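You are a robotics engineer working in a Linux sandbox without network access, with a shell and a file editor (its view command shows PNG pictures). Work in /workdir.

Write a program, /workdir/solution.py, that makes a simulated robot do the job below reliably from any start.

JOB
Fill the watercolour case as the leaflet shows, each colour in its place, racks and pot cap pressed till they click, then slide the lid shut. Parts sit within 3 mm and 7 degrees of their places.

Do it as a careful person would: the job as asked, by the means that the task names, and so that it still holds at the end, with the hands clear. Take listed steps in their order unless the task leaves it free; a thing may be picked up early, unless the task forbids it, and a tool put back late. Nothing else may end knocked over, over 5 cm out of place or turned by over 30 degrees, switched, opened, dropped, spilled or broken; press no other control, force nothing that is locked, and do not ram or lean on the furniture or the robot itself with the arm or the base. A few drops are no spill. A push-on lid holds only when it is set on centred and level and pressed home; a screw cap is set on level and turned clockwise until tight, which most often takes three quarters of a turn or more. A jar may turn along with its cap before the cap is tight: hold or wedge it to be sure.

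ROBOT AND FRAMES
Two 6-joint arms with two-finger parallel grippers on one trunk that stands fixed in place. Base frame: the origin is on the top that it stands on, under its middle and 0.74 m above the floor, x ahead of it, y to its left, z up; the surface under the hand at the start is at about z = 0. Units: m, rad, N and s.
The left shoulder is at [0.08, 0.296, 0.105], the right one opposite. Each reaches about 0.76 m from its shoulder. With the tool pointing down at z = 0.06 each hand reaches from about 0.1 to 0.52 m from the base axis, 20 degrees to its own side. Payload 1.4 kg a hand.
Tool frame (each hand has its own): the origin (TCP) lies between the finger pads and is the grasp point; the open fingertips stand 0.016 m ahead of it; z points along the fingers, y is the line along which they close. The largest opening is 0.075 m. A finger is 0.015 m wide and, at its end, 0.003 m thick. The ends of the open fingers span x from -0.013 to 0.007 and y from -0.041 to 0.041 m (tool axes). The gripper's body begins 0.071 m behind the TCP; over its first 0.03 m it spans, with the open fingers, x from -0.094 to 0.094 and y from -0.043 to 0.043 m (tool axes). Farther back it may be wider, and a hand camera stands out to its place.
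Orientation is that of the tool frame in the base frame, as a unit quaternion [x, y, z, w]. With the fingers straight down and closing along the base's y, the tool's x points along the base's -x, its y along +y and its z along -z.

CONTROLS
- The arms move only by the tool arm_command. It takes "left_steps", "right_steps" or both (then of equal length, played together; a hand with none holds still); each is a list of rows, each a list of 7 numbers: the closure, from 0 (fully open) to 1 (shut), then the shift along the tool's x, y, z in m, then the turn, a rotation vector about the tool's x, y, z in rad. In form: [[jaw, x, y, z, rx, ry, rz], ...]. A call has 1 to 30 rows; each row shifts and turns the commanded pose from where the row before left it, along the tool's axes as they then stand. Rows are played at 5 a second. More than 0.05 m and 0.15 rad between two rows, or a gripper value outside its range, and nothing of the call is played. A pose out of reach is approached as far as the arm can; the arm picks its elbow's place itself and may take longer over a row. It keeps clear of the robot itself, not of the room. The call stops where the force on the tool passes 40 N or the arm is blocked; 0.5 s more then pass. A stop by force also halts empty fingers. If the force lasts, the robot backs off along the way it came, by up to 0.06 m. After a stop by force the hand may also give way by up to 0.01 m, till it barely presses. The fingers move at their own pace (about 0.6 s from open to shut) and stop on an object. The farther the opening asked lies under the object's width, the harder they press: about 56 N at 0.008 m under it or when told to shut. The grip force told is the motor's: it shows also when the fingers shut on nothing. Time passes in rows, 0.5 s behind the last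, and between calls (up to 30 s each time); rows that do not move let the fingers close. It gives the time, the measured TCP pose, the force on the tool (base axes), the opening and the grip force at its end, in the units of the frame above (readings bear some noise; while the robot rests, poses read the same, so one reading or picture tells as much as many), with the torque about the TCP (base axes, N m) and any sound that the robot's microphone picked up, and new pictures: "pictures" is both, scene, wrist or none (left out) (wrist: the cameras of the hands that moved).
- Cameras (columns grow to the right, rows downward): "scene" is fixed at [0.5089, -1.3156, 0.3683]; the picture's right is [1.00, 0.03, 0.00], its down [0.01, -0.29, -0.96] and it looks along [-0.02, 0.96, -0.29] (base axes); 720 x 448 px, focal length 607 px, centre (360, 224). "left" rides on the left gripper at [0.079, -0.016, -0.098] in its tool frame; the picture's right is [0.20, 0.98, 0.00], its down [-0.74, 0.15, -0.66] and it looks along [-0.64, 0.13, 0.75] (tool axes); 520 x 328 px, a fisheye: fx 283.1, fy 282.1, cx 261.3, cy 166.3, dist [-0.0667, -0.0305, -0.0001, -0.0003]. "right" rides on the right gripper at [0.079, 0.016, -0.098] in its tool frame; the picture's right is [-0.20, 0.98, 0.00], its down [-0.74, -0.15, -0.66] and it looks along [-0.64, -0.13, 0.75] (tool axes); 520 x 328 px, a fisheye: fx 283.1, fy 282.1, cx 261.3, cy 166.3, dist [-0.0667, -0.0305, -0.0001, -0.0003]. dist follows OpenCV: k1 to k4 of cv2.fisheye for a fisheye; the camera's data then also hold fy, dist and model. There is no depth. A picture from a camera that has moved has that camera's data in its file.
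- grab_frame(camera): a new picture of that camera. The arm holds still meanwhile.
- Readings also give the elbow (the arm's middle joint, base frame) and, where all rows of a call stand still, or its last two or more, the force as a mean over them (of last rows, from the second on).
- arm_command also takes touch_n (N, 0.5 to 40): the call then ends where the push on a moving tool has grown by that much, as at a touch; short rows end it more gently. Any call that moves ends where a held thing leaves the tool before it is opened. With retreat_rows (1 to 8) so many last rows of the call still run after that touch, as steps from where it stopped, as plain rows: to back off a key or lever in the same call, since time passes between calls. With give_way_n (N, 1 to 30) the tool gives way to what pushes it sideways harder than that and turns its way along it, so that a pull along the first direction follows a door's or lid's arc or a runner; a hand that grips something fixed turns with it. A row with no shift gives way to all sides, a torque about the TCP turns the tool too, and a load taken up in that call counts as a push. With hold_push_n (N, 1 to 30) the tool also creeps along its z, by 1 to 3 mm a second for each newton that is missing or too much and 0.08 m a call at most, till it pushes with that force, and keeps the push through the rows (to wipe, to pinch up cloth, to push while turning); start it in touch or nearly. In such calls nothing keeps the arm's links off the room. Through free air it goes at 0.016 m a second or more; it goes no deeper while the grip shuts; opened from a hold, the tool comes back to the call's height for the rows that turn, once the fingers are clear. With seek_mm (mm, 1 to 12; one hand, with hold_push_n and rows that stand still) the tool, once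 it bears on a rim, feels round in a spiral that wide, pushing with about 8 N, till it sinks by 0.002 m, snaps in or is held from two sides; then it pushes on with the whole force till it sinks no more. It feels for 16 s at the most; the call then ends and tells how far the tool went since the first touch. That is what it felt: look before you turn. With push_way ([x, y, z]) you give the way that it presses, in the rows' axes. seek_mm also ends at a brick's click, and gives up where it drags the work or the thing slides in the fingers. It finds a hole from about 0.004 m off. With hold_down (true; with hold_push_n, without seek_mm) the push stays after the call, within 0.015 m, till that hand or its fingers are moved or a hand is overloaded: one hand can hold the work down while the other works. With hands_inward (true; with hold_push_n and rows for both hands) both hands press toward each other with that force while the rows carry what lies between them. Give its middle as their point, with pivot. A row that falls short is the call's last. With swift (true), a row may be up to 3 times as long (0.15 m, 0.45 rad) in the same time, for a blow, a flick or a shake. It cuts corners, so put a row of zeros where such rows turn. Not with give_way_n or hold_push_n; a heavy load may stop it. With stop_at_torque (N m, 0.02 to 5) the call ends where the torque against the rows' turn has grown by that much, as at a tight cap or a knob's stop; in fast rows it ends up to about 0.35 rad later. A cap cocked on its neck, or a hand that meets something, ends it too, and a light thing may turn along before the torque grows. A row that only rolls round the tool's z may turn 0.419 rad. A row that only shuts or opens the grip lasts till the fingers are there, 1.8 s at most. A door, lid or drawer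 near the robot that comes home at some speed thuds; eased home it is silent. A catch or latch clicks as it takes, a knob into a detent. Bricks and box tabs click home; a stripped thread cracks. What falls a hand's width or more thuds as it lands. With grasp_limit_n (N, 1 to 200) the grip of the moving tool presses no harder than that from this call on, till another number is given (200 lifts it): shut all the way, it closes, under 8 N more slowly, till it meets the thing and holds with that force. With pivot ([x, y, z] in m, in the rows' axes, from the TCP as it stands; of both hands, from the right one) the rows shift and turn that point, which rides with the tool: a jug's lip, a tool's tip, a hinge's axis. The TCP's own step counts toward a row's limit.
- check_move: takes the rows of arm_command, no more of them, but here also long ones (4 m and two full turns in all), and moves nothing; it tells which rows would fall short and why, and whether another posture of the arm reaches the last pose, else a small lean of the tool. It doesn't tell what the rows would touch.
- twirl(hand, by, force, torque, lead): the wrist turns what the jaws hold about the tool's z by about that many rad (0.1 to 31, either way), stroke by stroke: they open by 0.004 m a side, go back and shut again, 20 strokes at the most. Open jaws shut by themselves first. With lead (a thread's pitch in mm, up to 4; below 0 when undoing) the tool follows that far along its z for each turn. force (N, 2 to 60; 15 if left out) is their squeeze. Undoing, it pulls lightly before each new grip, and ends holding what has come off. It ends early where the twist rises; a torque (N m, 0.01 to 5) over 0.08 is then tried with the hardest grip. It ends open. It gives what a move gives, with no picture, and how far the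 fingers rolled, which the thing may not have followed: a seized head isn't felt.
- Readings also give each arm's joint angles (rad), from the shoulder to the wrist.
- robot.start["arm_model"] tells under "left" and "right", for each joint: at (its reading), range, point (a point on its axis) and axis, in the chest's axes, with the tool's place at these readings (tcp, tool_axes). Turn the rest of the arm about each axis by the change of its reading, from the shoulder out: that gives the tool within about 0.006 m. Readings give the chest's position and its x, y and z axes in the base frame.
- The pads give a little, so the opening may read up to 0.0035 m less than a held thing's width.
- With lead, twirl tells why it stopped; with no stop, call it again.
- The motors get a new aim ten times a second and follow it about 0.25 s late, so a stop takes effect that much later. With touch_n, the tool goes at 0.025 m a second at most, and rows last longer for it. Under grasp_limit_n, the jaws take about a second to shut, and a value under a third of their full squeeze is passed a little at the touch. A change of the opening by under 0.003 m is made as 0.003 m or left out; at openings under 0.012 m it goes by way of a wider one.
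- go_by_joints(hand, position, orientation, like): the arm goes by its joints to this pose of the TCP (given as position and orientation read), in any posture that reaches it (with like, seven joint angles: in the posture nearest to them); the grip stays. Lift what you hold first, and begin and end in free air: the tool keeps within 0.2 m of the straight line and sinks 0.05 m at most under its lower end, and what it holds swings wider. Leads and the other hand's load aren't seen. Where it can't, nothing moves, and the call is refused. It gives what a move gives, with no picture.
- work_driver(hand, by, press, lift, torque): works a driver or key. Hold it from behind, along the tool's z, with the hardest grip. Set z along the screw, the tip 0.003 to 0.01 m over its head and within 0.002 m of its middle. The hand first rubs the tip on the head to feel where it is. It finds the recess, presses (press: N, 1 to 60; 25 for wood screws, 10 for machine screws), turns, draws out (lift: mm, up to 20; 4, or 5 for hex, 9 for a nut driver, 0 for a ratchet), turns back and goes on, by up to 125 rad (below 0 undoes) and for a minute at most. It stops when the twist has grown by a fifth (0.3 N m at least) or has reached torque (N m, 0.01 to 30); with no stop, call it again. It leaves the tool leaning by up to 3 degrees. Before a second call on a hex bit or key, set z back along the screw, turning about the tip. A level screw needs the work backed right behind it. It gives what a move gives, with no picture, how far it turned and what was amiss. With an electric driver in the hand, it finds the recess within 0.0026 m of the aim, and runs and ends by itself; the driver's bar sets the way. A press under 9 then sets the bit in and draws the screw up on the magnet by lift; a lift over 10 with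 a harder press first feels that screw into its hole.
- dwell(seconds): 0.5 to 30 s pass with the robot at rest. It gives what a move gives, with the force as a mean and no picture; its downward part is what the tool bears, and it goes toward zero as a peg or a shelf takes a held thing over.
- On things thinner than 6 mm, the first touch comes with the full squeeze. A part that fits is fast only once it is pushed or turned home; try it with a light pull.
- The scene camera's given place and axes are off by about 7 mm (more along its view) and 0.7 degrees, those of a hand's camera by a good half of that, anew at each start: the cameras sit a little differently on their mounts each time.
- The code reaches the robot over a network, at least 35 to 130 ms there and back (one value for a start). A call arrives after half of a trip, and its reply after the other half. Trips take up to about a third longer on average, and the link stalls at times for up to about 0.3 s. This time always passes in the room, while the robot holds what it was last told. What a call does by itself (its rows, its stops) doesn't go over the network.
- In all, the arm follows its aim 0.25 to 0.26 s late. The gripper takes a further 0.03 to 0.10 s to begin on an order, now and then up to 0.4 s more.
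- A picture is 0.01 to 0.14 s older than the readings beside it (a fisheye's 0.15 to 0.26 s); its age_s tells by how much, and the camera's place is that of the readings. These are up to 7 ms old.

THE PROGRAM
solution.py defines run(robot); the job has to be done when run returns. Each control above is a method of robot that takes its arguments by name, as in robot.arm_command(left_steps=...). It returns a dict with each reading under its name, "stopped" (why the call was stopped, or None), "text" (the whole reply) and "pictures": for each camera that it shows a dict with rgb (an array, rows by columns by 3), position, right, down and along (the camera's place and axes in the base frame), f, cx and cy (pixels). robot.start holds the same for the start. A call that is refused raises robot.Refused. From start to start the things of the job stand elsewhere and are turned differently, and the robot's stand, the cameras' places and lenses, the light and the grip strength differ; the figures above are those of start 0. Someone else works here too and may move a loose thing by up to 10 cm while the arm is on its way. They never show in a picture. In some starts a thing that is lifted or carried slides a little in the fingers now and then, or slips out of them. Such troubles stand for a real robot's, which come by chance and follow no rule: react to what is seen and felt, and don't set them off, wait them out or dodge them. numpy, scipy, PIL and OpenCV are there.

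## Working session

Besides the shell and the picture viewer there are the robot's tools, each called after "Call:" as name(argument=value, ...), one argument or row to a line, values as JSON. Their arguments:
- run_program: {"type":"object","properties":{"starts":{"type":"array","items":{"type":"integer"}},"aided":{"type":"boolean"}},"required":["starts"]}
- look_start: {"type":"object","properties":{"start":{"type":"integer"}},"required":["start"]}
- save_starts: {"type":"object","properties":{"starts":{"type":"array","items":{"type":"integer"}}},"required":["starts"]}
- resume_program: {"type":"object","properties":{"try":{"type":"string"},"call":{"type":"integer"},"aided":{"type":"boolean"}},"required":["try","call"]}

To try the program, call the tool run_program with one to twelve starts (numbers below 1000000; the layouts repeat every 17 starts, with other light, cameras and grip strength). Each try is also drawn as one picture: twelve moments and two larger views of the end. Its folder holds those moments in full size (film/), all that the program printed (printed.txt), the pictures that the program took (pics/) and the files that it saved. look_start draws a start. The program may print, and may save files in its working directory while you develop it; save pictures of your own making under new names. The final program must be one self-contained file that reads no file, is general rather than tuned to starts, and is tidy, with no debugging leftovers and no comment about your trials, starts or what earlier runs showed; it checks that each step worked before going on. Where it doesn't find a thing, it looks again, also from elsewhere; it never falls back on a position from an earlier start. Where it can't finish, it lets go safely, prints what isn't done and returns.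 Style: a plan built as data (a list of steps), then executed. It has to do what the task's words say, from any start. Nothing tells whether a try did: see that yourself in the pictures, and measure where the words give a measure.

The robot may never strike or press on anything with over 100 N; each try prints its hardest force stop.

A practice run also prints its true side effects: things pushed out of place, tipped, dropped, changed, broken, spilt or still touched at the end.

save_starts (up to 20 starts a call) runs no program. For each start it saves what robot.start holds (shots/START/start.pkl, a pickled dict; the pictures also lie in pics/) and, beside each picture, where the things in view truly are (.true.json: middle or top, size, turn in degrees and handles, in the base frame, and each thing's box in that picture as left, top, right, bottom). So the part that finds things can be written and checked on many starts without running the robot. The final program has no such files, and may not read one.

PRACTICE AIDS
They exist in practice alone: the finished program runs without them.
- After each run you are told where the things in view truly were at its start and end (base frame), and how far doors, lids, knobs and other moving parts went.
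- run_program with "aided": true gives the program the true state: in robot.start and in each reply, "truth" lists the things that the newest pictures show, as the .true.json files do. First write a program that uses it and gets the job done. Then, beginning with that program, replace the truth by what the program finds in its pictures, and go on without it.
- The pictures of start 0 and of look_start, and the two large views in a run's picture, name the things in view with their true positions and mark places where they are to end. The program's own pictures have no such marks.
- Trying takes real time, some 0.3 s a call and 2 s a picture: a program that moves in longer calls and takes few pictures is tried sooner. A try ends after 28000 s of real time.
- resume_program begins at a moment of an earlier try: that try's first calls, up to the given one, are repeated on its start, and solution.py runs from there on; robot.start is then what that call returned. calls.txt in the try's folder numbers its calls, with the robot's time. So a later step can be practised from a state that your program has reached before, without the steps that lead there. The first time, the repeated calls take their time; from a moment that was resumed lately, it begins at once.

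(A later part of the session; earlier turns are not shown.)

View /workdir/pics/a.png

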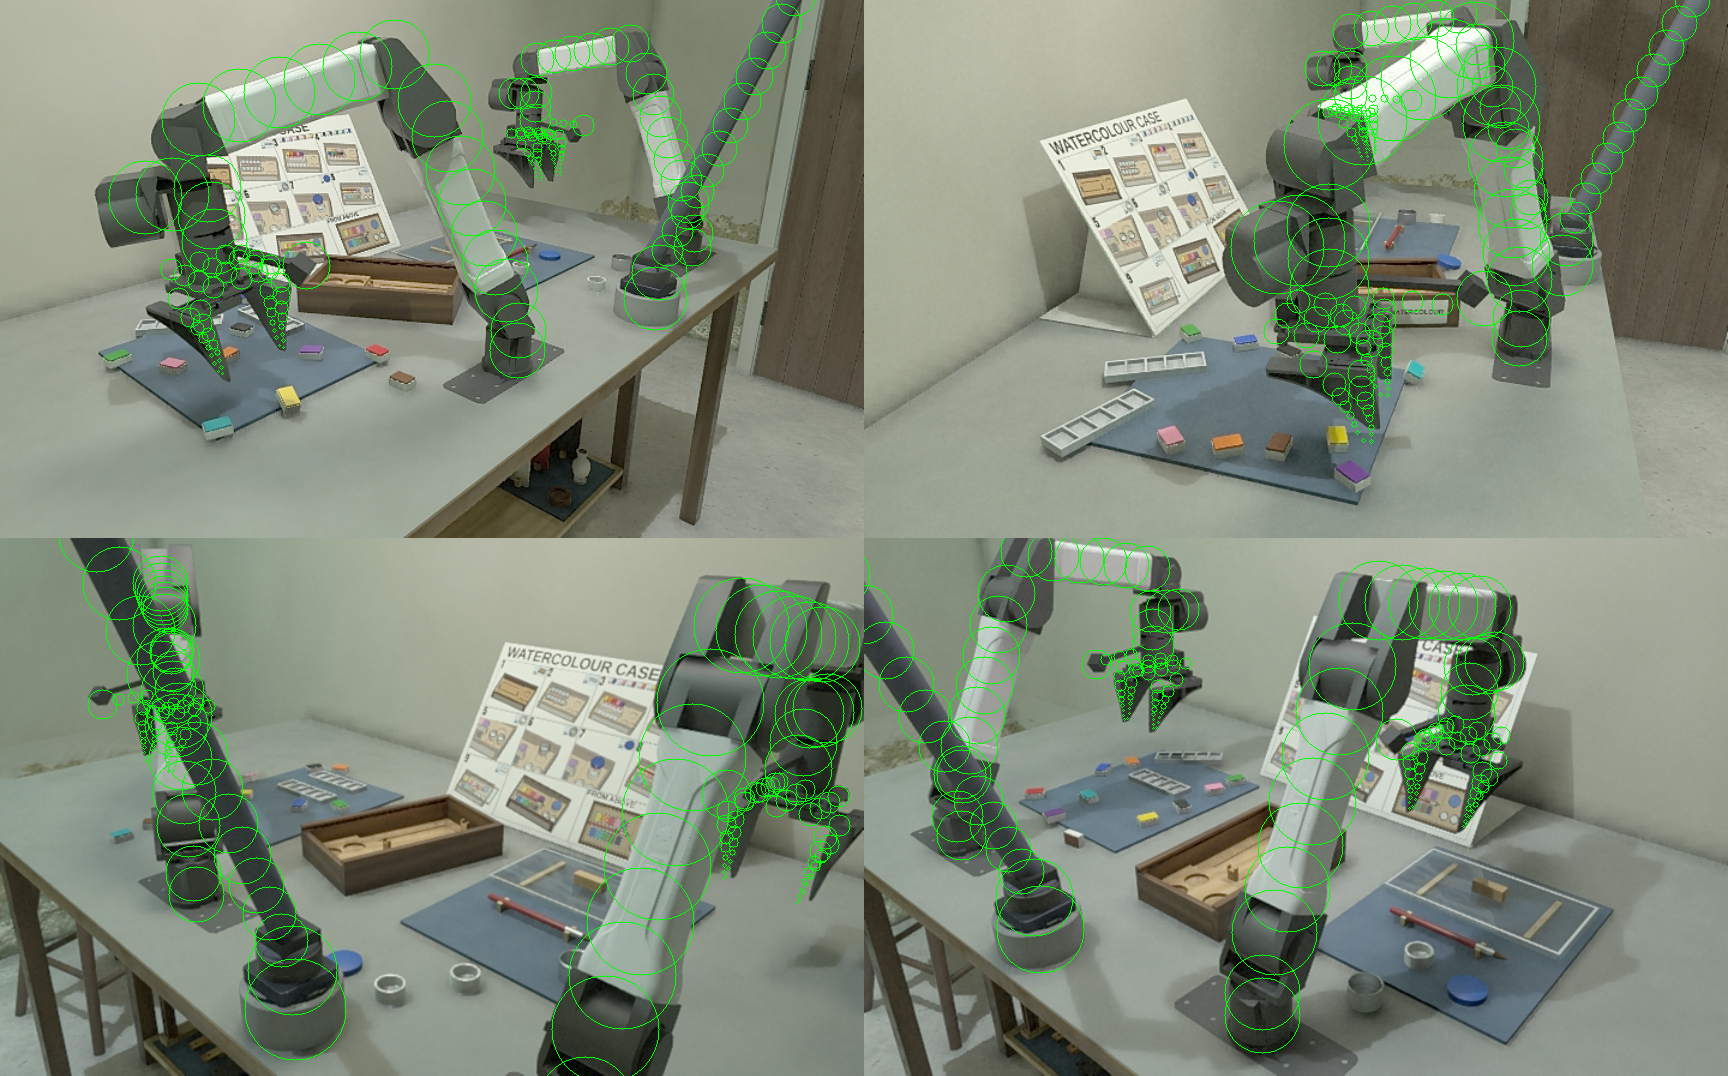

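```bash
cd /workdir; python3 - <<'E'
s=open('src/a_geometry.py').read()
s=s.replace("""    [-3, 12, -60, 12], [-45, 12, -62, 12]])""","""    [-3, 12, -60, 12], [-45, 11, -50, 11], [-65, 12, -61, 12], [-83, 12, -66, 11]])""")
s=s.replace("[0.06, 0, -WRIST, 0.038]","[0.072, 0, -WRIST, 0.04]").replace("[88, 0, -109, 24]","[87, 0, -107, 21]")
s=s.replace("[[0, 0, z, 0.042] for z in np.linspace(0, UPPER_ARM, 7)]","[[0, 0, z, 0.04] for z in np.linspace(0, UPPER_ARM, 7)]")
open('src/a_geometry.py','w').write(s)
E
cat > src/b_vision.py <<'E'
# ---------------------------------------------------------------- pictures

class View:
    """A picture, its lens, the camera's pose T and the pixels that show nothing of use."""

    def __init__(self, picture):
        self.rgb = np.asarray(picture["rgb"])
        self.focal = np.array([picture["f"], picture.get("fy", picture["f"])])
        self.centre = np.array([picture["cx"], picture["cy"]])
        self.dist = picture.get("dist")
        axes = np.array([picture["right"], picture["down"], picture["along"]]).T
        self.T = pose(picture["position"], Rotation.from_matrix(axes).as_matrix())
        rows, columns = np.indices(self.rgb.shape[:2])
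        self.off_lens = np.zeros(self.rgb.shape[:2], bool)
        if self.dist is not None:
            self.off_lens = np.hypot(columns - self.centre[0], rows - self.centre[1]) > 0.88 * self.focal[0]
        self.blocked = self.off_lens.copy()
        self.gain = np.ones(3, np.float32)
        self._tone = None

    @property
    def eye(self):
        return self.T[:3, 3]

    @property
    def tone(self):
        """The white-balanced picture on a square-root scale, on which grain is about even."""
        if self._tone is None:
            smooth = cv2.GaussianBlur(self.rgb.astype(np.float32), (0, 0), 0.6)
            self._tone = np.sqrt(smooth * self.gain + 4)
        return self._tone

    def balance(self, gain):
        self.gain, self._tone = np.float32(gain), None

    def project(self, points):
        local = (points - self.T[:3, 3]) @ self.T[:3, :3]
        if self.dist is None:
            return local[..., :2] / np.maximum(local[..., 2:], 1e-3) * self.focal + self.centre
        radius = np.hypot(local[..., 0], local[..., 1]) + 1e-12
        angle = np.arctan2(radius, local[..., 2])
        bent = np.minimum(angle, 1.2) ** 2
        bent = angle * np.polyval([*self.dist[::-1], 1], bent)
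        return local[..., :2] * (bent / radius)[..., None] * self.focal + self.centre

    def sees(self, pixels, blocked=None):
        blocked = self.blocked if blocked is None else blocked
        u, v = np.round(pixels[..., 0]).astype(int), np.round(pixels[..., 1]).astype(int)
        height, width = blocked.shape
        inside = (u > 1) & (u < width - 2) & (v > 1) & (v < height - 2)
        return inside & ~blocked[np.clip(v, 0, height - 1), np.clip(u, 0, width - 1)]

    def cover(self, hulls, margin=2):
        """The pixels covered by convex bodies, each given by its corners."""
        mask = np.zeros(self.blocked.shape, np.uint8)
        for corners in hulls:
            points = (corners[:, None] + np.linspace(0, 1, 5)[:, None, None, None]
                      * (corners[None] - corners[:, None])).reshape(-1, 3)
            points = points[unit(points - self.eye) @ self.T[:3, 2] > 0.2]
            if len(points) > 2:
                cv2.fillConvexPoly(mask, cv2.convexHull(np.int32(self.project(points) + 0.5)), 1)
        return cv2.dilate(mask, np.ones((2 * margin + 1,) * 2, np.uint8)) > 0

    def cover_balls(self, balls):
        mask = np.zeros(self.blocked.shape, np.uint8)
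        rays = balls[:, :3] - self.eye
        for ball, ray, pixel in zip(balls, rays, self.project(balls[:, :3])):
            if unit(ray) @ self.T[:3, 2] > 0.3:
                radius = int(1.25 * self.focal[0] * ball[3] / norm(ray)) + 3
                cv2.circle(mask, (int(pixel[0]), int(pixel[1])), radius, 1, -1)
        return mask > 0


def sample(image, pixels, how=cv2.INTER_LINEAR):
    grid = np.float32(pixels if pixels.ndim == 3 else pixels[None])
    values = cv2.remap(image, grid[..., 0], grid[..., 1], how, borderMode=cv2.BORDER_REPLICATE)
    return values if pixels.ndim == 3 else values[0]


def ramp(value, low, high):
    return np.clip((value - low) / (high - low), 0, 1)


def warmth(tone):
    """Log of red over blue: above zero on wood, below it on the boards."""
    return 2 * np.log(tone[..., 0] / tone[..., 2])


def likeness(tone, colour):
    """From 0 to 1, how much pixels look like a colour, lit or in shadow."""
    ratio = 2 * np.log(tone / colour)
    light = ratio.mean(-1, keepdims=True)
    spread = 0.12 + 0.35 * np.std(2 * np.log(colour))
    return np.exp(-((ratio - light) ** 2).mean(-1) / (2 * spread ** 2) - light[..., 0] ** 2 / (2 * 0.55 ** 2))


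# ---------------------------------------------------------------- wire models
# A wire is an array of rows (point, tangent, look). Seen from outside, the face that an edge
# bounds lies to the left of its tangent, and the look tells how that face shows against the rest.

ANY, BRIGHT, DARK, LINE, PAINTED, WARM, COOL = range(7)


def edge(a, b, look=ANY, step=4.0):
    """Samples along a straight edge given in mm."""
    a, b = np.array(a, float), np.array(b, float)
    count = max(2, int(round(norm(b - a) / step)))
    along = (np.arange(count)[:, None] + 0.5) / count
    return np.c_[MM * (a + along * (b - a)), np.tile(unit(b - a), (count, 1)), np.full(count, look)]


def loop(corners, look, step=4.0):
    return np.vstack([edge(a, b, look, step) for a, b in zip(corners, np.roll(corners, -1, 0))])


def rectangle(half_x, half_y, z, x=0.0, y=0.0):
    return np.array([[x + i * half_x, y + j * half_y, z] for i, j in ((1, -1), (1, 1), (-1, 1), (-1, -1))])


def ring(radius, z, look, x=0.0, y=0.0, count=32):
    c, s = np.cos(np.arange(count) * 2 * np.pi / count), np.sin(np.arange(count) * 2 * np.pi / count)
    return np.c_[MM * (x + radius * c), MM * (y + radius * s), np.full(count, MM * z), -s, c, 0 * c, np.full(count, look)]


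def facing(wire, eye):
    """Which samples of a level, anticlockwise outline lie on sides that the eye sees."""
    return (np.cross(wire[:, 3:6], UP) * (eye - wire[:, :3])).sum(1) > 0


def silhouette(half_x, half_y, low, high, eye, look, step):
    """The level edges that outline an upright box: low on the near sides, high on the far ones."""
    wire = loop(rectangle(half_x, half_y, high), look, step)
    wire[facing(wire, eye), 2] = MM * low
    return wire


def behind(points, eye, boxes):
    """Which points are hidden from the eye by any of the boxes (low, high; mm)."""
    way = eye - points
    way[np.abs(way) < 1e-9] = 1e-9
    hidden = np.zeros(len(points), bool)
    for low, high in boxes:
        a, b = (MM * (np.array(low) + 0.2) - points) / way, (MM * (np.array(high) - 0.2) - points) / way
        hidden |= np.minimum(np.maximum(a, b).min(1), 1) > np.maximum(np.minimum(a, b).max(1), 0)
    return hidden


def box_corners(low, high):
    return np.array([[x, y, z] for x in (low[0], high[0]) for y in (low[1], high[1]) for z in (low[2], high[2])])


# The case in mm: x runs to its open end, y to the row of warm colours.
CASE_LENGTH, CASE_WIDTH, CASE_HEIGHT = 128, 75, 51
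INNER_LENGTH, INNER_WIDTH, SILL, FLOOR, DECK, DECK_EDGE = 120, 65, 41.6, 13, 18.4, 44
POT_SEAT, WELL_SEATS = (83, 27.8), ((64, -30.1), (102, -30.1))
RACK_SEATS = ((-41.7, 26), (-41.7, -26))
CASE_WALLS = [((-CASE_LENGTH, INNER_WIDTH, 0), (CASE_LENGTH, CASE_WIDTH, CASE_HEIGHT)),
              ((-CASE_LENGTH, -CASE_WIDTH, 0), (CASE_LENGTH, -INNER_WIDTH, CASE_HEIGHT)),
              ((-CASE_LENGTH, -CASE_WIDTH, 0), (-INNER_LENGTH, CASE_WIDTH, CASE_HEIGHT)),
              ((INNER_LENGTH, -CASE_WIDTH, 0), (CASE_LENGTH, CASE_WIDTH, SILL)),
              ((-CASE_LENGTH, -CASE_WIDTH, 0), (CASE_LENGTH, CASE_WIDTH, FLOOR)),
              ((DECK_EDGE, -CASE_WIDTH, 0), (CASE_LENGTH, CASE_WIDTH, DECK))]
BOARD_SIZE, BOARD_HEIGHT = (155, 132.5), 6
LEAFLET_WIDTH, LEAFLET_TOP = 212.5, (143, 266)


def case_outline(eye, up=UP):
    wire = silhouette(CASE_LENGTH, CASE_WIDTH, 0, CASE_HEIGHT, eye, WARM, 5)
    sill = (wire[:, 0] > MM * (CASE_LENGTH - 0.1)) & (np.abs(wire[:, 1]) < MM * INNER_WIDTH) & (wire[:, 2] > 0)
    wire[sill, 2] = MM * SILL
    return wire[~behind(wire[:, :3], eye, CASE_WALLS)]


def case_edges():
    a, b, top, x, y = CASE_LENGTH, CASE_WIDTH, CASE_HEIGHT, INNER_LENGTH, INNER_WIDTH
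    lines = [((a, b, top), (-a, b, top)), ((-a, b, top), (-a, -b, top)), ((-a, -b, top), (a, -b, top)),
             ((a, -y, SILL), (a, y, SILL)), ((a, y, top), (-x, y, top)), ((-x, y, top), (-x, -y, top)),
             ((-x, -y, top), (a, -y, top)), ((x, -y, SILL), (x, y, SILL))]
    floor = [((DECK_EDGE, y, FLOOR), (-x, y, FLOOR)), ((-x, y, FLOOR), (-x, -y, FLOOR)),
             ((-x, -y, FLOOR), (DECK_EDGE, -y, FLOOR)), ((DECK_EDGE, -y, DECK), (x, -y, DECK)),
             ((x, -y, DECK), (x, y, DECK)), ((x, y, DECK), (DECK_EDGE, y, DECK))]
    return np.vstack([edge(*line) for line in lines] + [edge(*line, BRIGHT) for line in floor]
                     + [loop(rectangle(a, b, 0), DARK, 6)])


CASE_EDGES = case_edges()


def case_wire(eye, up=UP):
    seats = [ring(19.5, DECK, DARK, *POT_SEAT)] + [ring(16.5, DECK, DARK, *seat) for seat in WELL_SEATS]
    wire = np.vstack([CASE_EDGES] + seats)
    return wire[~behind(wire[:, :3], eye, CASE_WALLS)]


def board_outline(eye, up=UP):
    return silhouette(*BOARD_SIZE, 0, BOARD_HEIGHT, eye, COOL, 6)


def board_wire(eye, up=UP):
    wire = silhouette(*BOARD_SIZE, 0, BOARD_HEIGHT, eye, DARK, 5)
    wire[wire[:, 2] > 0, 6] = ANY
    return wire


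def leaflet_corners():
    (back, top), half = LEAFLET_TOP, LEAFLET_WIDTH
    return np.array([[0, half, 0], [0, -half, 0], [back, -half, top], [back, half, top]], float)


def leaflet_wire(eye, up=UP):
    return loop(leaflet_corners(), BRIGHT, 8)


PAN_BODY, PAINT = (10, 15, 11.5), (9.3, 14.3, 14)


def pan_wire(eye, up=UP):
    """The paint's outline and the edges of the white body, whichever way up the pan lies."""
    wires = []
    if eye[2] > MM * PAINT[2] + 0.15 * norm(eye):
        wires.append(loop(rectangle(*PAINT), PAINTED, 2.2))
    half = np.array(PAN_BODY) / (1, 1, 2)
    middle = half * UP
    shown = {(axis, sign): sign * (eye[axis] / MM - middle[axis]) > half[axis] + 0.06 * norm(eye) / MM
             for axis in range(3) for sign in (1, -1)}
    for (axis, sign), visible in shown.items():
        if not visible or (axis, sign) == (2, 1):
            continue
        normal, u = sign * np.eye(3)[axis], np.eye(3)[(axis + 1) % 3]
        for out in (u, np.cross(normal, u), -u, -np.cross(normal, u)):
            other = (int(np.argmax(np.abs(out))), int(round(out.sum())))
            along, spot = np.cross(normal, out) * half, middle + (normal + out) * half
            if normal @ up > 0.7:
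                wires.append(edge(spot - along, spot + along, BRIGHT, 2.2))
            elif not shown[other] and other != (2, 1):
                wires.append(edge(spot - along, spot + along, ANY, 3))
    return np.vstack(wires)


RACK, CELL, CELL_PITCH, CELL_FLOOR = (61.5, 18.5, 10), (10.6, 15.6), 24, 2


def rack_top():
    cells = [loop(rectangle(*CELL, RACK[2], CELL_PITCH * i)[::-1], BRIGHT, 3.5) for i in range(-2, 3)]
    return np.vstack([loop(rectangle(*RACK), BRIGHT, 3)] + cells)


RACK_TOP = rack_top()


def rack_wire(eye, up=UP):
    return RACK_TOP


WELL, POT, CAP = (16, 13.3, 17), (19, 18, 24), (20.7, 10)


def round_side(radius, height, eye):
    """The near half of a cylinder's foot and its two upright outlines."""
    foot = ring(radius, 0, ANY)
    wires = [foot[facing(foot, eye)]]
    if norm(eye[:2]) > 2.5 * MM * radius:
        for sign in (1, -1):
            angle = np.arctan2(eye[1], eye[0]) + sign * np.arccos(MM * radius / norm(eye[:2]))
            x, y = radius * np.cos(angle), radius * np.sin(angle)
            wires.append(edge((x, y, 0), (x, y, height), ANY, 3.5))
    return np.vstack(wires)


def well_wire(eye, up=UP):
    inner = ring(WELL[1], WELL[2], BRIGHT) * (1, 1, 1, -1, -1, -1, 1)
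    return np.vstack([ring(WELL[0], WELL[2], BRIGHT), inner, round_side(WELL[0], WELL[2], eye)])


def pot_wire(eye, up=UP):
    return np.vstack([ring((POT[0] + POT[1]) / 2, POT[2], LINE, count=56), round_side(POT[0], POT[2], eye)])


def cap_wire(eye, up=UP):
    return np.vstack([ring(*CAP, PAINTED, count=48), round_side(*CAP, eye)])


BRUSH_RADIUS, BRUSH_BUTT, BRUSH_NECK, BRUSH_FERRULE, BRUSH_TIP = 4.5, -78.5, 42, 62, 78.5


def brush_wire(eye, up=UP):
    """The outline of the handle and ferrule; the origin lies on the axis, x runs to the tip."""
    side = BRUSH_RADIUS * unit(np.cross(eye, (1, 0, 0)))
    top = BRUSH_RADIUS * unit(eye * (0, 1, 1))
    butt, neck, end = (np.array([x, 0, 0]) for x in (BRUSH_BUTT + BRUSH_RADIUS, BRUSH_NECK, BRUSH_FERRULE))
    away = BRUSH_RADIUS * unit(np.cross(eye - MM * butt, side))
    return np.vstack([edge(butt - side, neck - side, PAINTED), edge(neck + side, butt + side, PAINTED),
                      edge(neck + top - 0.5 * side, neck + top + 0.5 * side, PAINTED, 0.7),
                      edge(butt + away + 0.25 * side, butt + away - 0.25 * side, PAINTED, 0.6),
                      edge(neck - side, end - side), edge(end + side, neck + side)])


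LID, LID_LINE, HANDLE = (123.5, 68.5, 3), (116, 60), (22, 6, 21)


def lid_wire(eye, up=UP):
    return np.vstack([loop(rectangle(*LID_LINE, LID[2]), LINE, 4), loop(rectangle(*HANDLE), ANY, 2)])


# A finger's outline in mm from its pad: down the outer front edge, then up the back of the pad.
FINGER_OUTLINE = np.array([[7, 22.5, -47], [7, 6.5, -10], [7, 2.5, 16], [-5.5, 0, 16], [-13, 0, 0], [-40, 0, -35]])


def finger_wire(gap):
    wires = []
    for sign in (1, -1):
        points = (FINGER_OUTLINE + (0, gap / MM / 2, 0)) * (1, sign, 1)
        for i in (0, 1, 3, 4):
            wires.append(edge(*points[i:i + 2][::sign], DARK, 2))
    return np.vstack(wires)


def finger_hulls(gap):
    tip = [[7, 0, 16], [7, 2.5, 16], [-5.5, 0, 16], [-5.5, 2.5, 16]]
    knee = [[7, 0, -10], [7, 6.5, -10], [-20, 0, -10], [-20, 6.5, -10]]
    root = [[7, 0, -70], [7, 24, -70], [7, 23, -47], [-65, 0, -65], [-65, 20, -65]]
    hulls = [(np.array(piece) + (0, gap / MM / 2, 0)) * (1, sign, 1)
             for piece in (tip + knee, knee + root) for sign in (1, -1)]
    return [MM * hull for hull in hulls + [box_corners((-90, -62, -85), (7, 62, -61))]]


# ---------------------------------------------------------------- fitting a wire to a picture

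@dataclass
class Fit:
    T: np.ndarray
    score: float        # share of the visible samples that lie on an edge
    count: int          # visible samples
    info: np.ndarray    # what the picture alone tells about a nudge of T


def edge_strength(view, pixels, normals, looks, reach, blocked, paint):
    """Edges of the right look across each sample: their offsets in pixels and strengths, 0 to 1."""
    coarse = max(1.0, reach / 8)
    steps = np.arange(-reach - 2.5 * coarse, reach + 2.6 * coarse, 0.5 * coarse)
    line = pixels[:, None] + steps[:, None] * normals[:, None]
    along = normals[:, None, ::-1] * (1.3, -1.3)
    profile = sum(sample(view.tone, line + k * along, cv2.INTER_CUBIC) for k in (-1, 0, 1)) / 3
    profile = np.maximum(profile, 1)
    change = profile[:, 5:-3] - profile[:, 3:-5]
    grey = profile.mean(2)
    inner, outer = profile[:, 8:], profile[:, :-8]
    size, rise = norm(change) / np.sqrt(3), change.mean(2)
    strength, trust = size.copy(), np.ones_like(size)
    for look in np.unique(looks):
        rows = looks == look
        if look in (BRIGHT, DARK):
            strength[rows] = rise[rows] * (1 if look == BRIGHT else -1)
        elif look == LINE:
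            ridge = grey[rows, 4:-4] - 0.5 * (grey[rows, 8:] + grey[rows, :-8])
            sides = grey[rows, 4:-4] - np.maximum(grey[rows, 8:], grey[rows, :-8])
            strength[rows], trust[rows] = ridge, ramp(sides / np.maximum(ridge, 0.01), -0.3, 0.3)
        elif look == PAINTED and paint is not None:
            like = likeness(inner[rows], paint)
            trust[rows] = like * ramp(like - likeness(outer[rows], paint), -0.2, 0.15)
        elif look in (WARM, COOL):
            mask = ramp((1 if look == WARM else -1) * warmth(profile[rows]), 0.1, 0.35)
            strength[rows] = 2 * (mask[:, 5:-3] - mask[:, 3:-5])
    free = view.sees(line, blocked)
    free = free[:, 2:-6] & free[:, 6:-2]
    before, here, after = strength[:, :-2], strength[:, 1:-1], strength[:, 2:]
    peak = (here > before) & (here >= after) & (here > 0.06) & free[:, 1:-1]
    offsets = steps[5:-5] + 0.25 * coarse * (before - after) / np.minimum(before - 2 * here + after, -1e-9)
    here = np.maximum(here, 0)
    return np.where(peak, offsets, 0), peak * trust[:, 1:-1] * here ** 2 / (here ** 2 + 0.2 ** 2)


def fit(view, wire_of, T, spread, reaches=(8, 5, 3, 2), paint=None, blocked=None, hidden=None, start=None):
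    """The pose near T at which a wire lies on the picture's edges.

    spread holds the doubt in T as six deviations or as a covariance, both for a nudge.
    """
    blocked = view.blocked if blocked is None else blocked
    prior = np.diag(1 / np.square(spread)) if np.ndim(spread) == 1 else np.linalg.inv(spread)
    now = T if start is None else start
    for reach in np.repeat(reaches, 2):
        wire = wire_of(apply(inv(now), view.eye), now[2, :3])
        points = apply(now, wire[:, :3])
        pixels = view.project(points)
        shown = view.sees(pixels, blocked)
        if hidden is not None:
            shown &= ~hidden(points, view.eye)
        if shown.sum() < 6:
            return Fit(now, 0.0, 0, np.zeros((6, 6)))
        wire, points, pixels = wire[shown], points[shown], pixels[shown]
        slopes = np.stack([view.project(points + 1e-5 * e) - pixels for e in np.eye(3)], 2) / 1e-5
        tangents = unit(np.einsum("nij,nj->ni", slopes, wire[:, 3:6] @ now[:3, :3].T))
        normals = tangents[:, ::-1] * (1, -1)
        across = np.einsum("ni,nij->nj", normals, slopes)
        J = np.c_[across, np.cross(points - now[:3, 3], across)]
        offsets, strengths = edge_strength(view, pixels, normals, wire[:, 6], reach + 1, blocked, paint)
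        step, rows, moved = np.zeros(6), np.arange(len(J)), between(T, now)
        for _ in range(5):
            misses = offsets - (J @ step)[:, None]
            weights = strengths * np.exp(-0.5 * (misses / (reach / 2.5)) ** 2)
            best = weights.argmax(1)
            weight = weights[rows, best] / (0.3 + 0.1 * reach) ** 2
            info = J.T @ (J * weight[:, None])
            step = np.linalg.solve(info + prior, J.T @ (weight * offsets[rows, best]) - prior @ moved)
        now = nudge(now, step)
    return Fit(now, float(weights[rows, best].mean()), len(J), info)


E
cat > src/c_scene.py <<'E'
# ---------------------------------------------------------------- the bench from the scene camera

def grey_gain(rgb, usable):
    """Gains that make the commonest greyish colour of a picture, the table's, neutral."""
    pixels = cv2.blur(rgb.astype(np.float32), (3, 3))[usable] + 4
    pixels = pixels[(pixels.min(1) > 45) & (pixels.max(1) < 235)]
    chroma = np.log(pixels[:, ::2] / pixels[:, 1:2])
    middle = np.array([-0.05, -0.03])
    for width in (0.2, 0.12, 0.06, 0.06):
        middle = np.average(chroma, 0, np.exp(-0.5 * (norm(chroma - middle) / width) ** 2) + 1e-9)
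    return np.exp([-middle[0], 0, -middle[1]])


def best_place(view, image, inside, outside, xs, ys, yaws):
    """The level pose at which the image is highest on the inside points and lowest outside."""
    grid = np.array([[x, y, 0] for x in xs for y in ys])
    best = (-np.inf, None)
    for yaw in yaws:
        means = []
        for points in (inside, outside):
            pixels = view.project(grid[:, None] + apply(rot_z(yaw), points))
            means.append((sample(image, pixels) * view.sees(pixels)).mean(1))
        scores = means[0] - means[1]
        if scores.max() > best[0]:
            best = (scores.max(), flat(*grid[scores.argmax(), :2], yaw))
    return best


def quad_points(corners, spots):
    a, b, _, d = corners
    return MM * np.array([a + u * (b - a) + v * (d - a) for u, v in spots])


def search_quad(view, image, corners, xs, ys, yaws):
    """Where a flat four-cornered thing covers the high pixels of an image."""
    marks = np.linspace(0.08, 0.92, 6)
    inside = quad_points(corners, [(u, v) for u in marks for v in marks])
    outside = quad_points(corners, [p for m in marks for e in (-0.1, 1.1) for p in ((m, e), (e, m))])
    image = cv2.GaussianBlur(np.float32(image), (0, 0), 2.5)
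    _, T = best_place(view, image, inside, 1.0 * outside, xs, ys, yaws)
    near = np.linspace(-0.025, 0.025, 11)
    return best_place(view, image, inside, outside, T[0, 3] + near, T[1, 3] + near, yaw_of(T) + 4 * near)


def find_leaflet(view):
    """The leaflet's pose: the origin mid-way along its foot, x pointing to the wall."""
    grey = view.tone.mean(2)
    paper = cv2.morphologyEx(grey, cv2.MORPH_CLOSE, np.ones((15, 15), np.uint8))
    print_on_paper = ramp(paper, np.percentile(grey, 70), np.percentile(grey, 98))
    print_on_paper *= ramp(cv2.blur(paper - grey, (21, 21)), -0.6, 0.6)
    score, T = search_quad(view, print_on_paper, leaflet_corners(), np.arange(0.1, 0.9, 0.025),
                           np.arange(-0.7, 0.7, 0.025), np.arange(-84, 85, 6) * DEG)
    found = fit(view, leaflet_wire, T, [0.03, 0.03, 0.006, 0.01, 0.01, 0.1], (16, 10, 6, 3))
    return flat(*found.T[:2, 3], yaw_of(found.T)) if score > 0.15 else None


def find_boards(view, leaflet):
    """The two blue boards, one to each side in front of the leaflet."""
    blue = ramp(-warmth(view.tone), 0.12, 0.3)
    corners = rectangle(*BOARD_SIZE, BOARD_HEIGHT)
    near = np.arange(-0.06, 0.061, 0.015)
    boards = []
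    for side in (1, -1):
        guess = leaflet @ shift(-0.185, 0.3 * side)
        score, T = search_quad(view, blue, corners, guess[0, 3] + near, guess[1, 3] + near, [yaw_of(leaflet)])
        boards.append(T if score > 0.55 else guess)
    return boards


E
cat > build.sh <<'E'
#!/bin/bash
# build.sh [extra files]: lib.py = all of src; solution.py = src + extras
cd /workdir; cat src/*.py > lib.py; cat src/*.py "$@" > solution.py
E
chmod +x build.sh; ./build.sh; cat > dbg.py <<'E'
from lib import *
import pickle,glob,sys,time
np.set_printoptions(precision=4,suppress=True,linewidth=170)
def canvas(v,sc=1,gam=0.7): return cv2.resize((255*(v.rgb[:,:,::-1]/255.)**gam).astype(np.uint8),None,fx=sc,fy=sc,interpolation=cv2.INTER_CUBIC if sc>=1 else cv2.INTER_AREA)
def overlay(im,v,wire_of,T,sc=1,col=(0,255,0)):
    w=wire_of(apply(inv(T),v.eye),T[2,:3]);P=apply(T,w[:,:3])
    for u,r in np.round((v.project(P)+.5)*sc-.5).astype(int):
        if 0<=u<im.shape[1]-1 and 0<=r<im.shape[0]-1: im[r:r+(2 if sc>=2 else 1),u:u+(2 if sc>=2 else 1)]=col
    return im
def sheet(ims,cols,out='pics/a.png'):
    h=max(i.shape[0] for i in ims);w=max(i.shape[1] for i in ims)
    ims=[cv2.copyMakeBorder(i,0,h-i.shape[0],0,w-i.shape[1],0) for i in ims]
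    while len(ims)%cols: ims.append(ims[0]*0)
    cv2.imwrite(out,np.vstack([np.hstack(ims[i:i+cols]) for i in range(0,len(ims),cols)]))
def fmt(T): return '(%.1f %.1f %.1f y%.1f t%.1f)'%(*(T[:3,3]*1000),yaw_of(T)/DEG,tilt_of(T)/DEG)
E
python3 - <<'E'
from dbg import *
for s in range(17):
    d=pickle.load(open(f'shots/{s}/start.pkl','rb'));v=View(d['pictures']['scene']);t=time.time()
    v.balance(grey_gain(v.rgb,~v.blocked));L=find_leaflet(v);B=find_boards(v,L)
    print(s,v.gain,fmt(L),[fmt(inv(L)@b) for b in B],round(time.time()-t,1))
E
```

```text
0 [1.0864 1.     1.1495] (493.1 -29.4 0.0 y45.0 t0.0) ['(-185.0 300.0 0.0 y0.0 t0.0)', '(-185.0 -300.0 0.0 y0.0 t0.0)'] 0.3
1 [1.0706 1.     1.106 ] (591.3 -154.8 0.0 y46.2 t0.0) ['(-201.4 360.5 0.0 y-5.7 t0.0)', '(-205.4 -264.2 0.0 y-0.0 t0.0)'] 0.3
2 [1.0818 1.     1.127 ] (522.5 -60.3 0.0 y-58.7 t0.0) ['(-185.0 300.0 0.0 y-0.0 t0.0)', '(-185.0 -300.0 0.0 y-0.0 t0.0)'] 0.3
3 [1.1101 1.     1.1245] (547.1 -95.2 0.0 y48.0 t0.0) ['(-201.3 258.4 0.0 y-5.7 t0.0)', '(-227.4 -365.0 0.0 y0.0 t0.0)'] 0.3
4 [1.0943 1.     1.0868] (502.2 -57.1 0.0 y49.6 t0.0) ['(-207.6 195.4 0.0 y-4.6 t0.0)', '(-185.0 -300.0 0.0 y-0.0 t0.0)'] 0.3
5 [1.1333 1.     1.1232] (543.1 -86.5 0.0 y47.9 t0.0) ['(-215.1 266.1 0.0 y-2.3 t0.0)', '(-216.5 -362.1 0.0 y-2.3 t0.0)'] 0.3
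6 [1.0614 1.     1.1591] (571.2 -110.5 0.0 y47.2 t0.0) ['(-211.2 262.1 0.0 y-3.4 t0.0)', '(-214.9 -341.3 0.0 y-3.4 t0.0)'] 0.3
7 [1.0576 1.     1.111 ] (472.1 -216.9 0.0 y1.3 t0.0) ['(-180.2 289.9 0.0 y-1.1 t0.0)', '(-180.2 -310.1 0.0 y-3.4 t0.0)'] 0.3
8 [1.098  1.     1.1616] (596.2 198.1 0.0 y-17.2 t0.0) ['(-185.0 300.0 0.0 y0.0 t0.0)', '(-185.0 -300.0 0.0 y0.0 t0.0)'] 0.3
9 [1.0585 1.     1.163 ] (544.0 171.2 0.0 y19.4 t0.0) ['(-185.0 300.0 0.0 y-0.0 t0.0)', '(-185.0 -300.0 0.0 y-0.0 t0.0)'] 0.3
10 [1.0758 1.     1.1668] (567.9 -128.1 0.0 y47.0 t0.0) ['(-233.1 241.6 0.0 y-3.4 t0.0)', '(-225.0 -330.4 0.0 y-3.4 t0.0)'] 0.4
11 [1.0559 1.     1.1773] (602.2 96.7 0.0 y-4.4 t0.0) ['(-185.0 300.0 0.0 y-0.0 t0.0)', '(-185.0 -300.0 0.0 y-0.0 t0.0)'] 0.4
12 [1.0428 1.     1.1714] (573.1 -161.9 0.0 y44.3 t0.0) ['(-209.4 275.0 0.0 y1.1 t0.0)', '(-181.2 -324.7 0.0 y-1.1 t0.0)'] 0.3
13 [1.0773 1.     1.1188] (544.8 138.1 0.0 y0.9 t0.0) ['(-195.0 300.1 0.0 y-1.1 t0.0)', '(-179.9 -290.1 0.0 y2.3 t0.0)'] 0.4
14 [1.0394 1.     1.0916] (535.1 -279.8 0.0 y-2.2 t0.0) ['(-185.0 300.0 0.0 y-0.0 t0.0)', '(-178.5 -339.8 0.0 y-1.1 t0.0)'] 0.3
15 [1.1321 1.     1.0653] (538.2 -62.3 0.0 y44.6 t0.0) ['(-205.7 222.1 0.0 y-1.1 t0.0)', '(-209.2 -388.6 0.0 y0.0 t0.0)'] 0.4
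16 [1.1741 1.     1.1   ] (572.6 -109.0 0.0 y48.9 t0.0) ['(-232.5 278.4 0.0 y-4.6 t0.0)', '(-259.8 -305.5 0.0 y-1.1 t0.0)'] 0.3
```

```bash
cd /workdir && ls && wc -l src/*.py && cat build.sh dbg.py
```

```text
an4.pkl
an4.py
an4b.py
base.py
build.sh
c1.pkl
c1.py
c2.pkl
c2.py
cam.py
dbg.py
ex1.py
ex2.py
ex3.py
ex4.py
fit.py
lf.py
lib.py
lst.py
mont.py
mp.py
pics
runs
shots
solution.py
src
start0
  194 src/a_geometry.py
  408 src/b_vision.py
   69 src/c_scene.py
  671 total
#!/bin/bash
# build.sh [extra files]: lib.py = all of src; solution.py = src + extras
cd /workdir; cat src/*.py > lib.py; cat src/*.py "$@" > solution.py
from lib import *
import pickle,glob,sys,time
np.set_printoptions(precision=4,suppress=True,linewidth=170)
def canvas(v,sc=1,gam=0.7): return cv2.resize((255*(v.rgb[:,:,::-1]/255.)**gam).astype(np.uint8),None,fx=sc,fy=sc,interpolation=cv2.INTER_CUBIC if sc>=1 else cv2.INTER_AREA)
def overlay(im,v,wire_of,T,sc=1,col=(0,255,0)):
    w=wire_of(apply(inv(T),v.eye),T[2,:3]);P=apply(T,w[:,:3])
    for u,r in np.round((v.project(P)+.5)*sc-.5).astype(int):
        if 0<=u<im.shape[1]-1 and 0<=r<im.shape[0]-1: im[r:r+(2 if sc>=2 else 1),u:u+(2 if sc>=2 else 1)]=col
    return im
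def sheet(ims,cols,out='pics/a.png'):
    h=max(i.shape[0] for i in ims);w=max(i.shape[1] for i in ims)
    ims=[cv2.copyMakeBorder(i,0,h-i.shape[0],0,w-i.shape[1],0) for i in ims]
    while len(ims)%cols: ims.append(ims[0]*0)
    cv2.imwrite(out,np.vstack([np.hstack(ims[i:i+cols]) for i in range(0,len(ims),cols)]))
def fmt(T): return '(%.1f %.1f %.1f y%.1f t%.1f)'%(*(T[:3,3]*1000),yaw_of(T)/DEG,tilt_of(T)/DEG)
```

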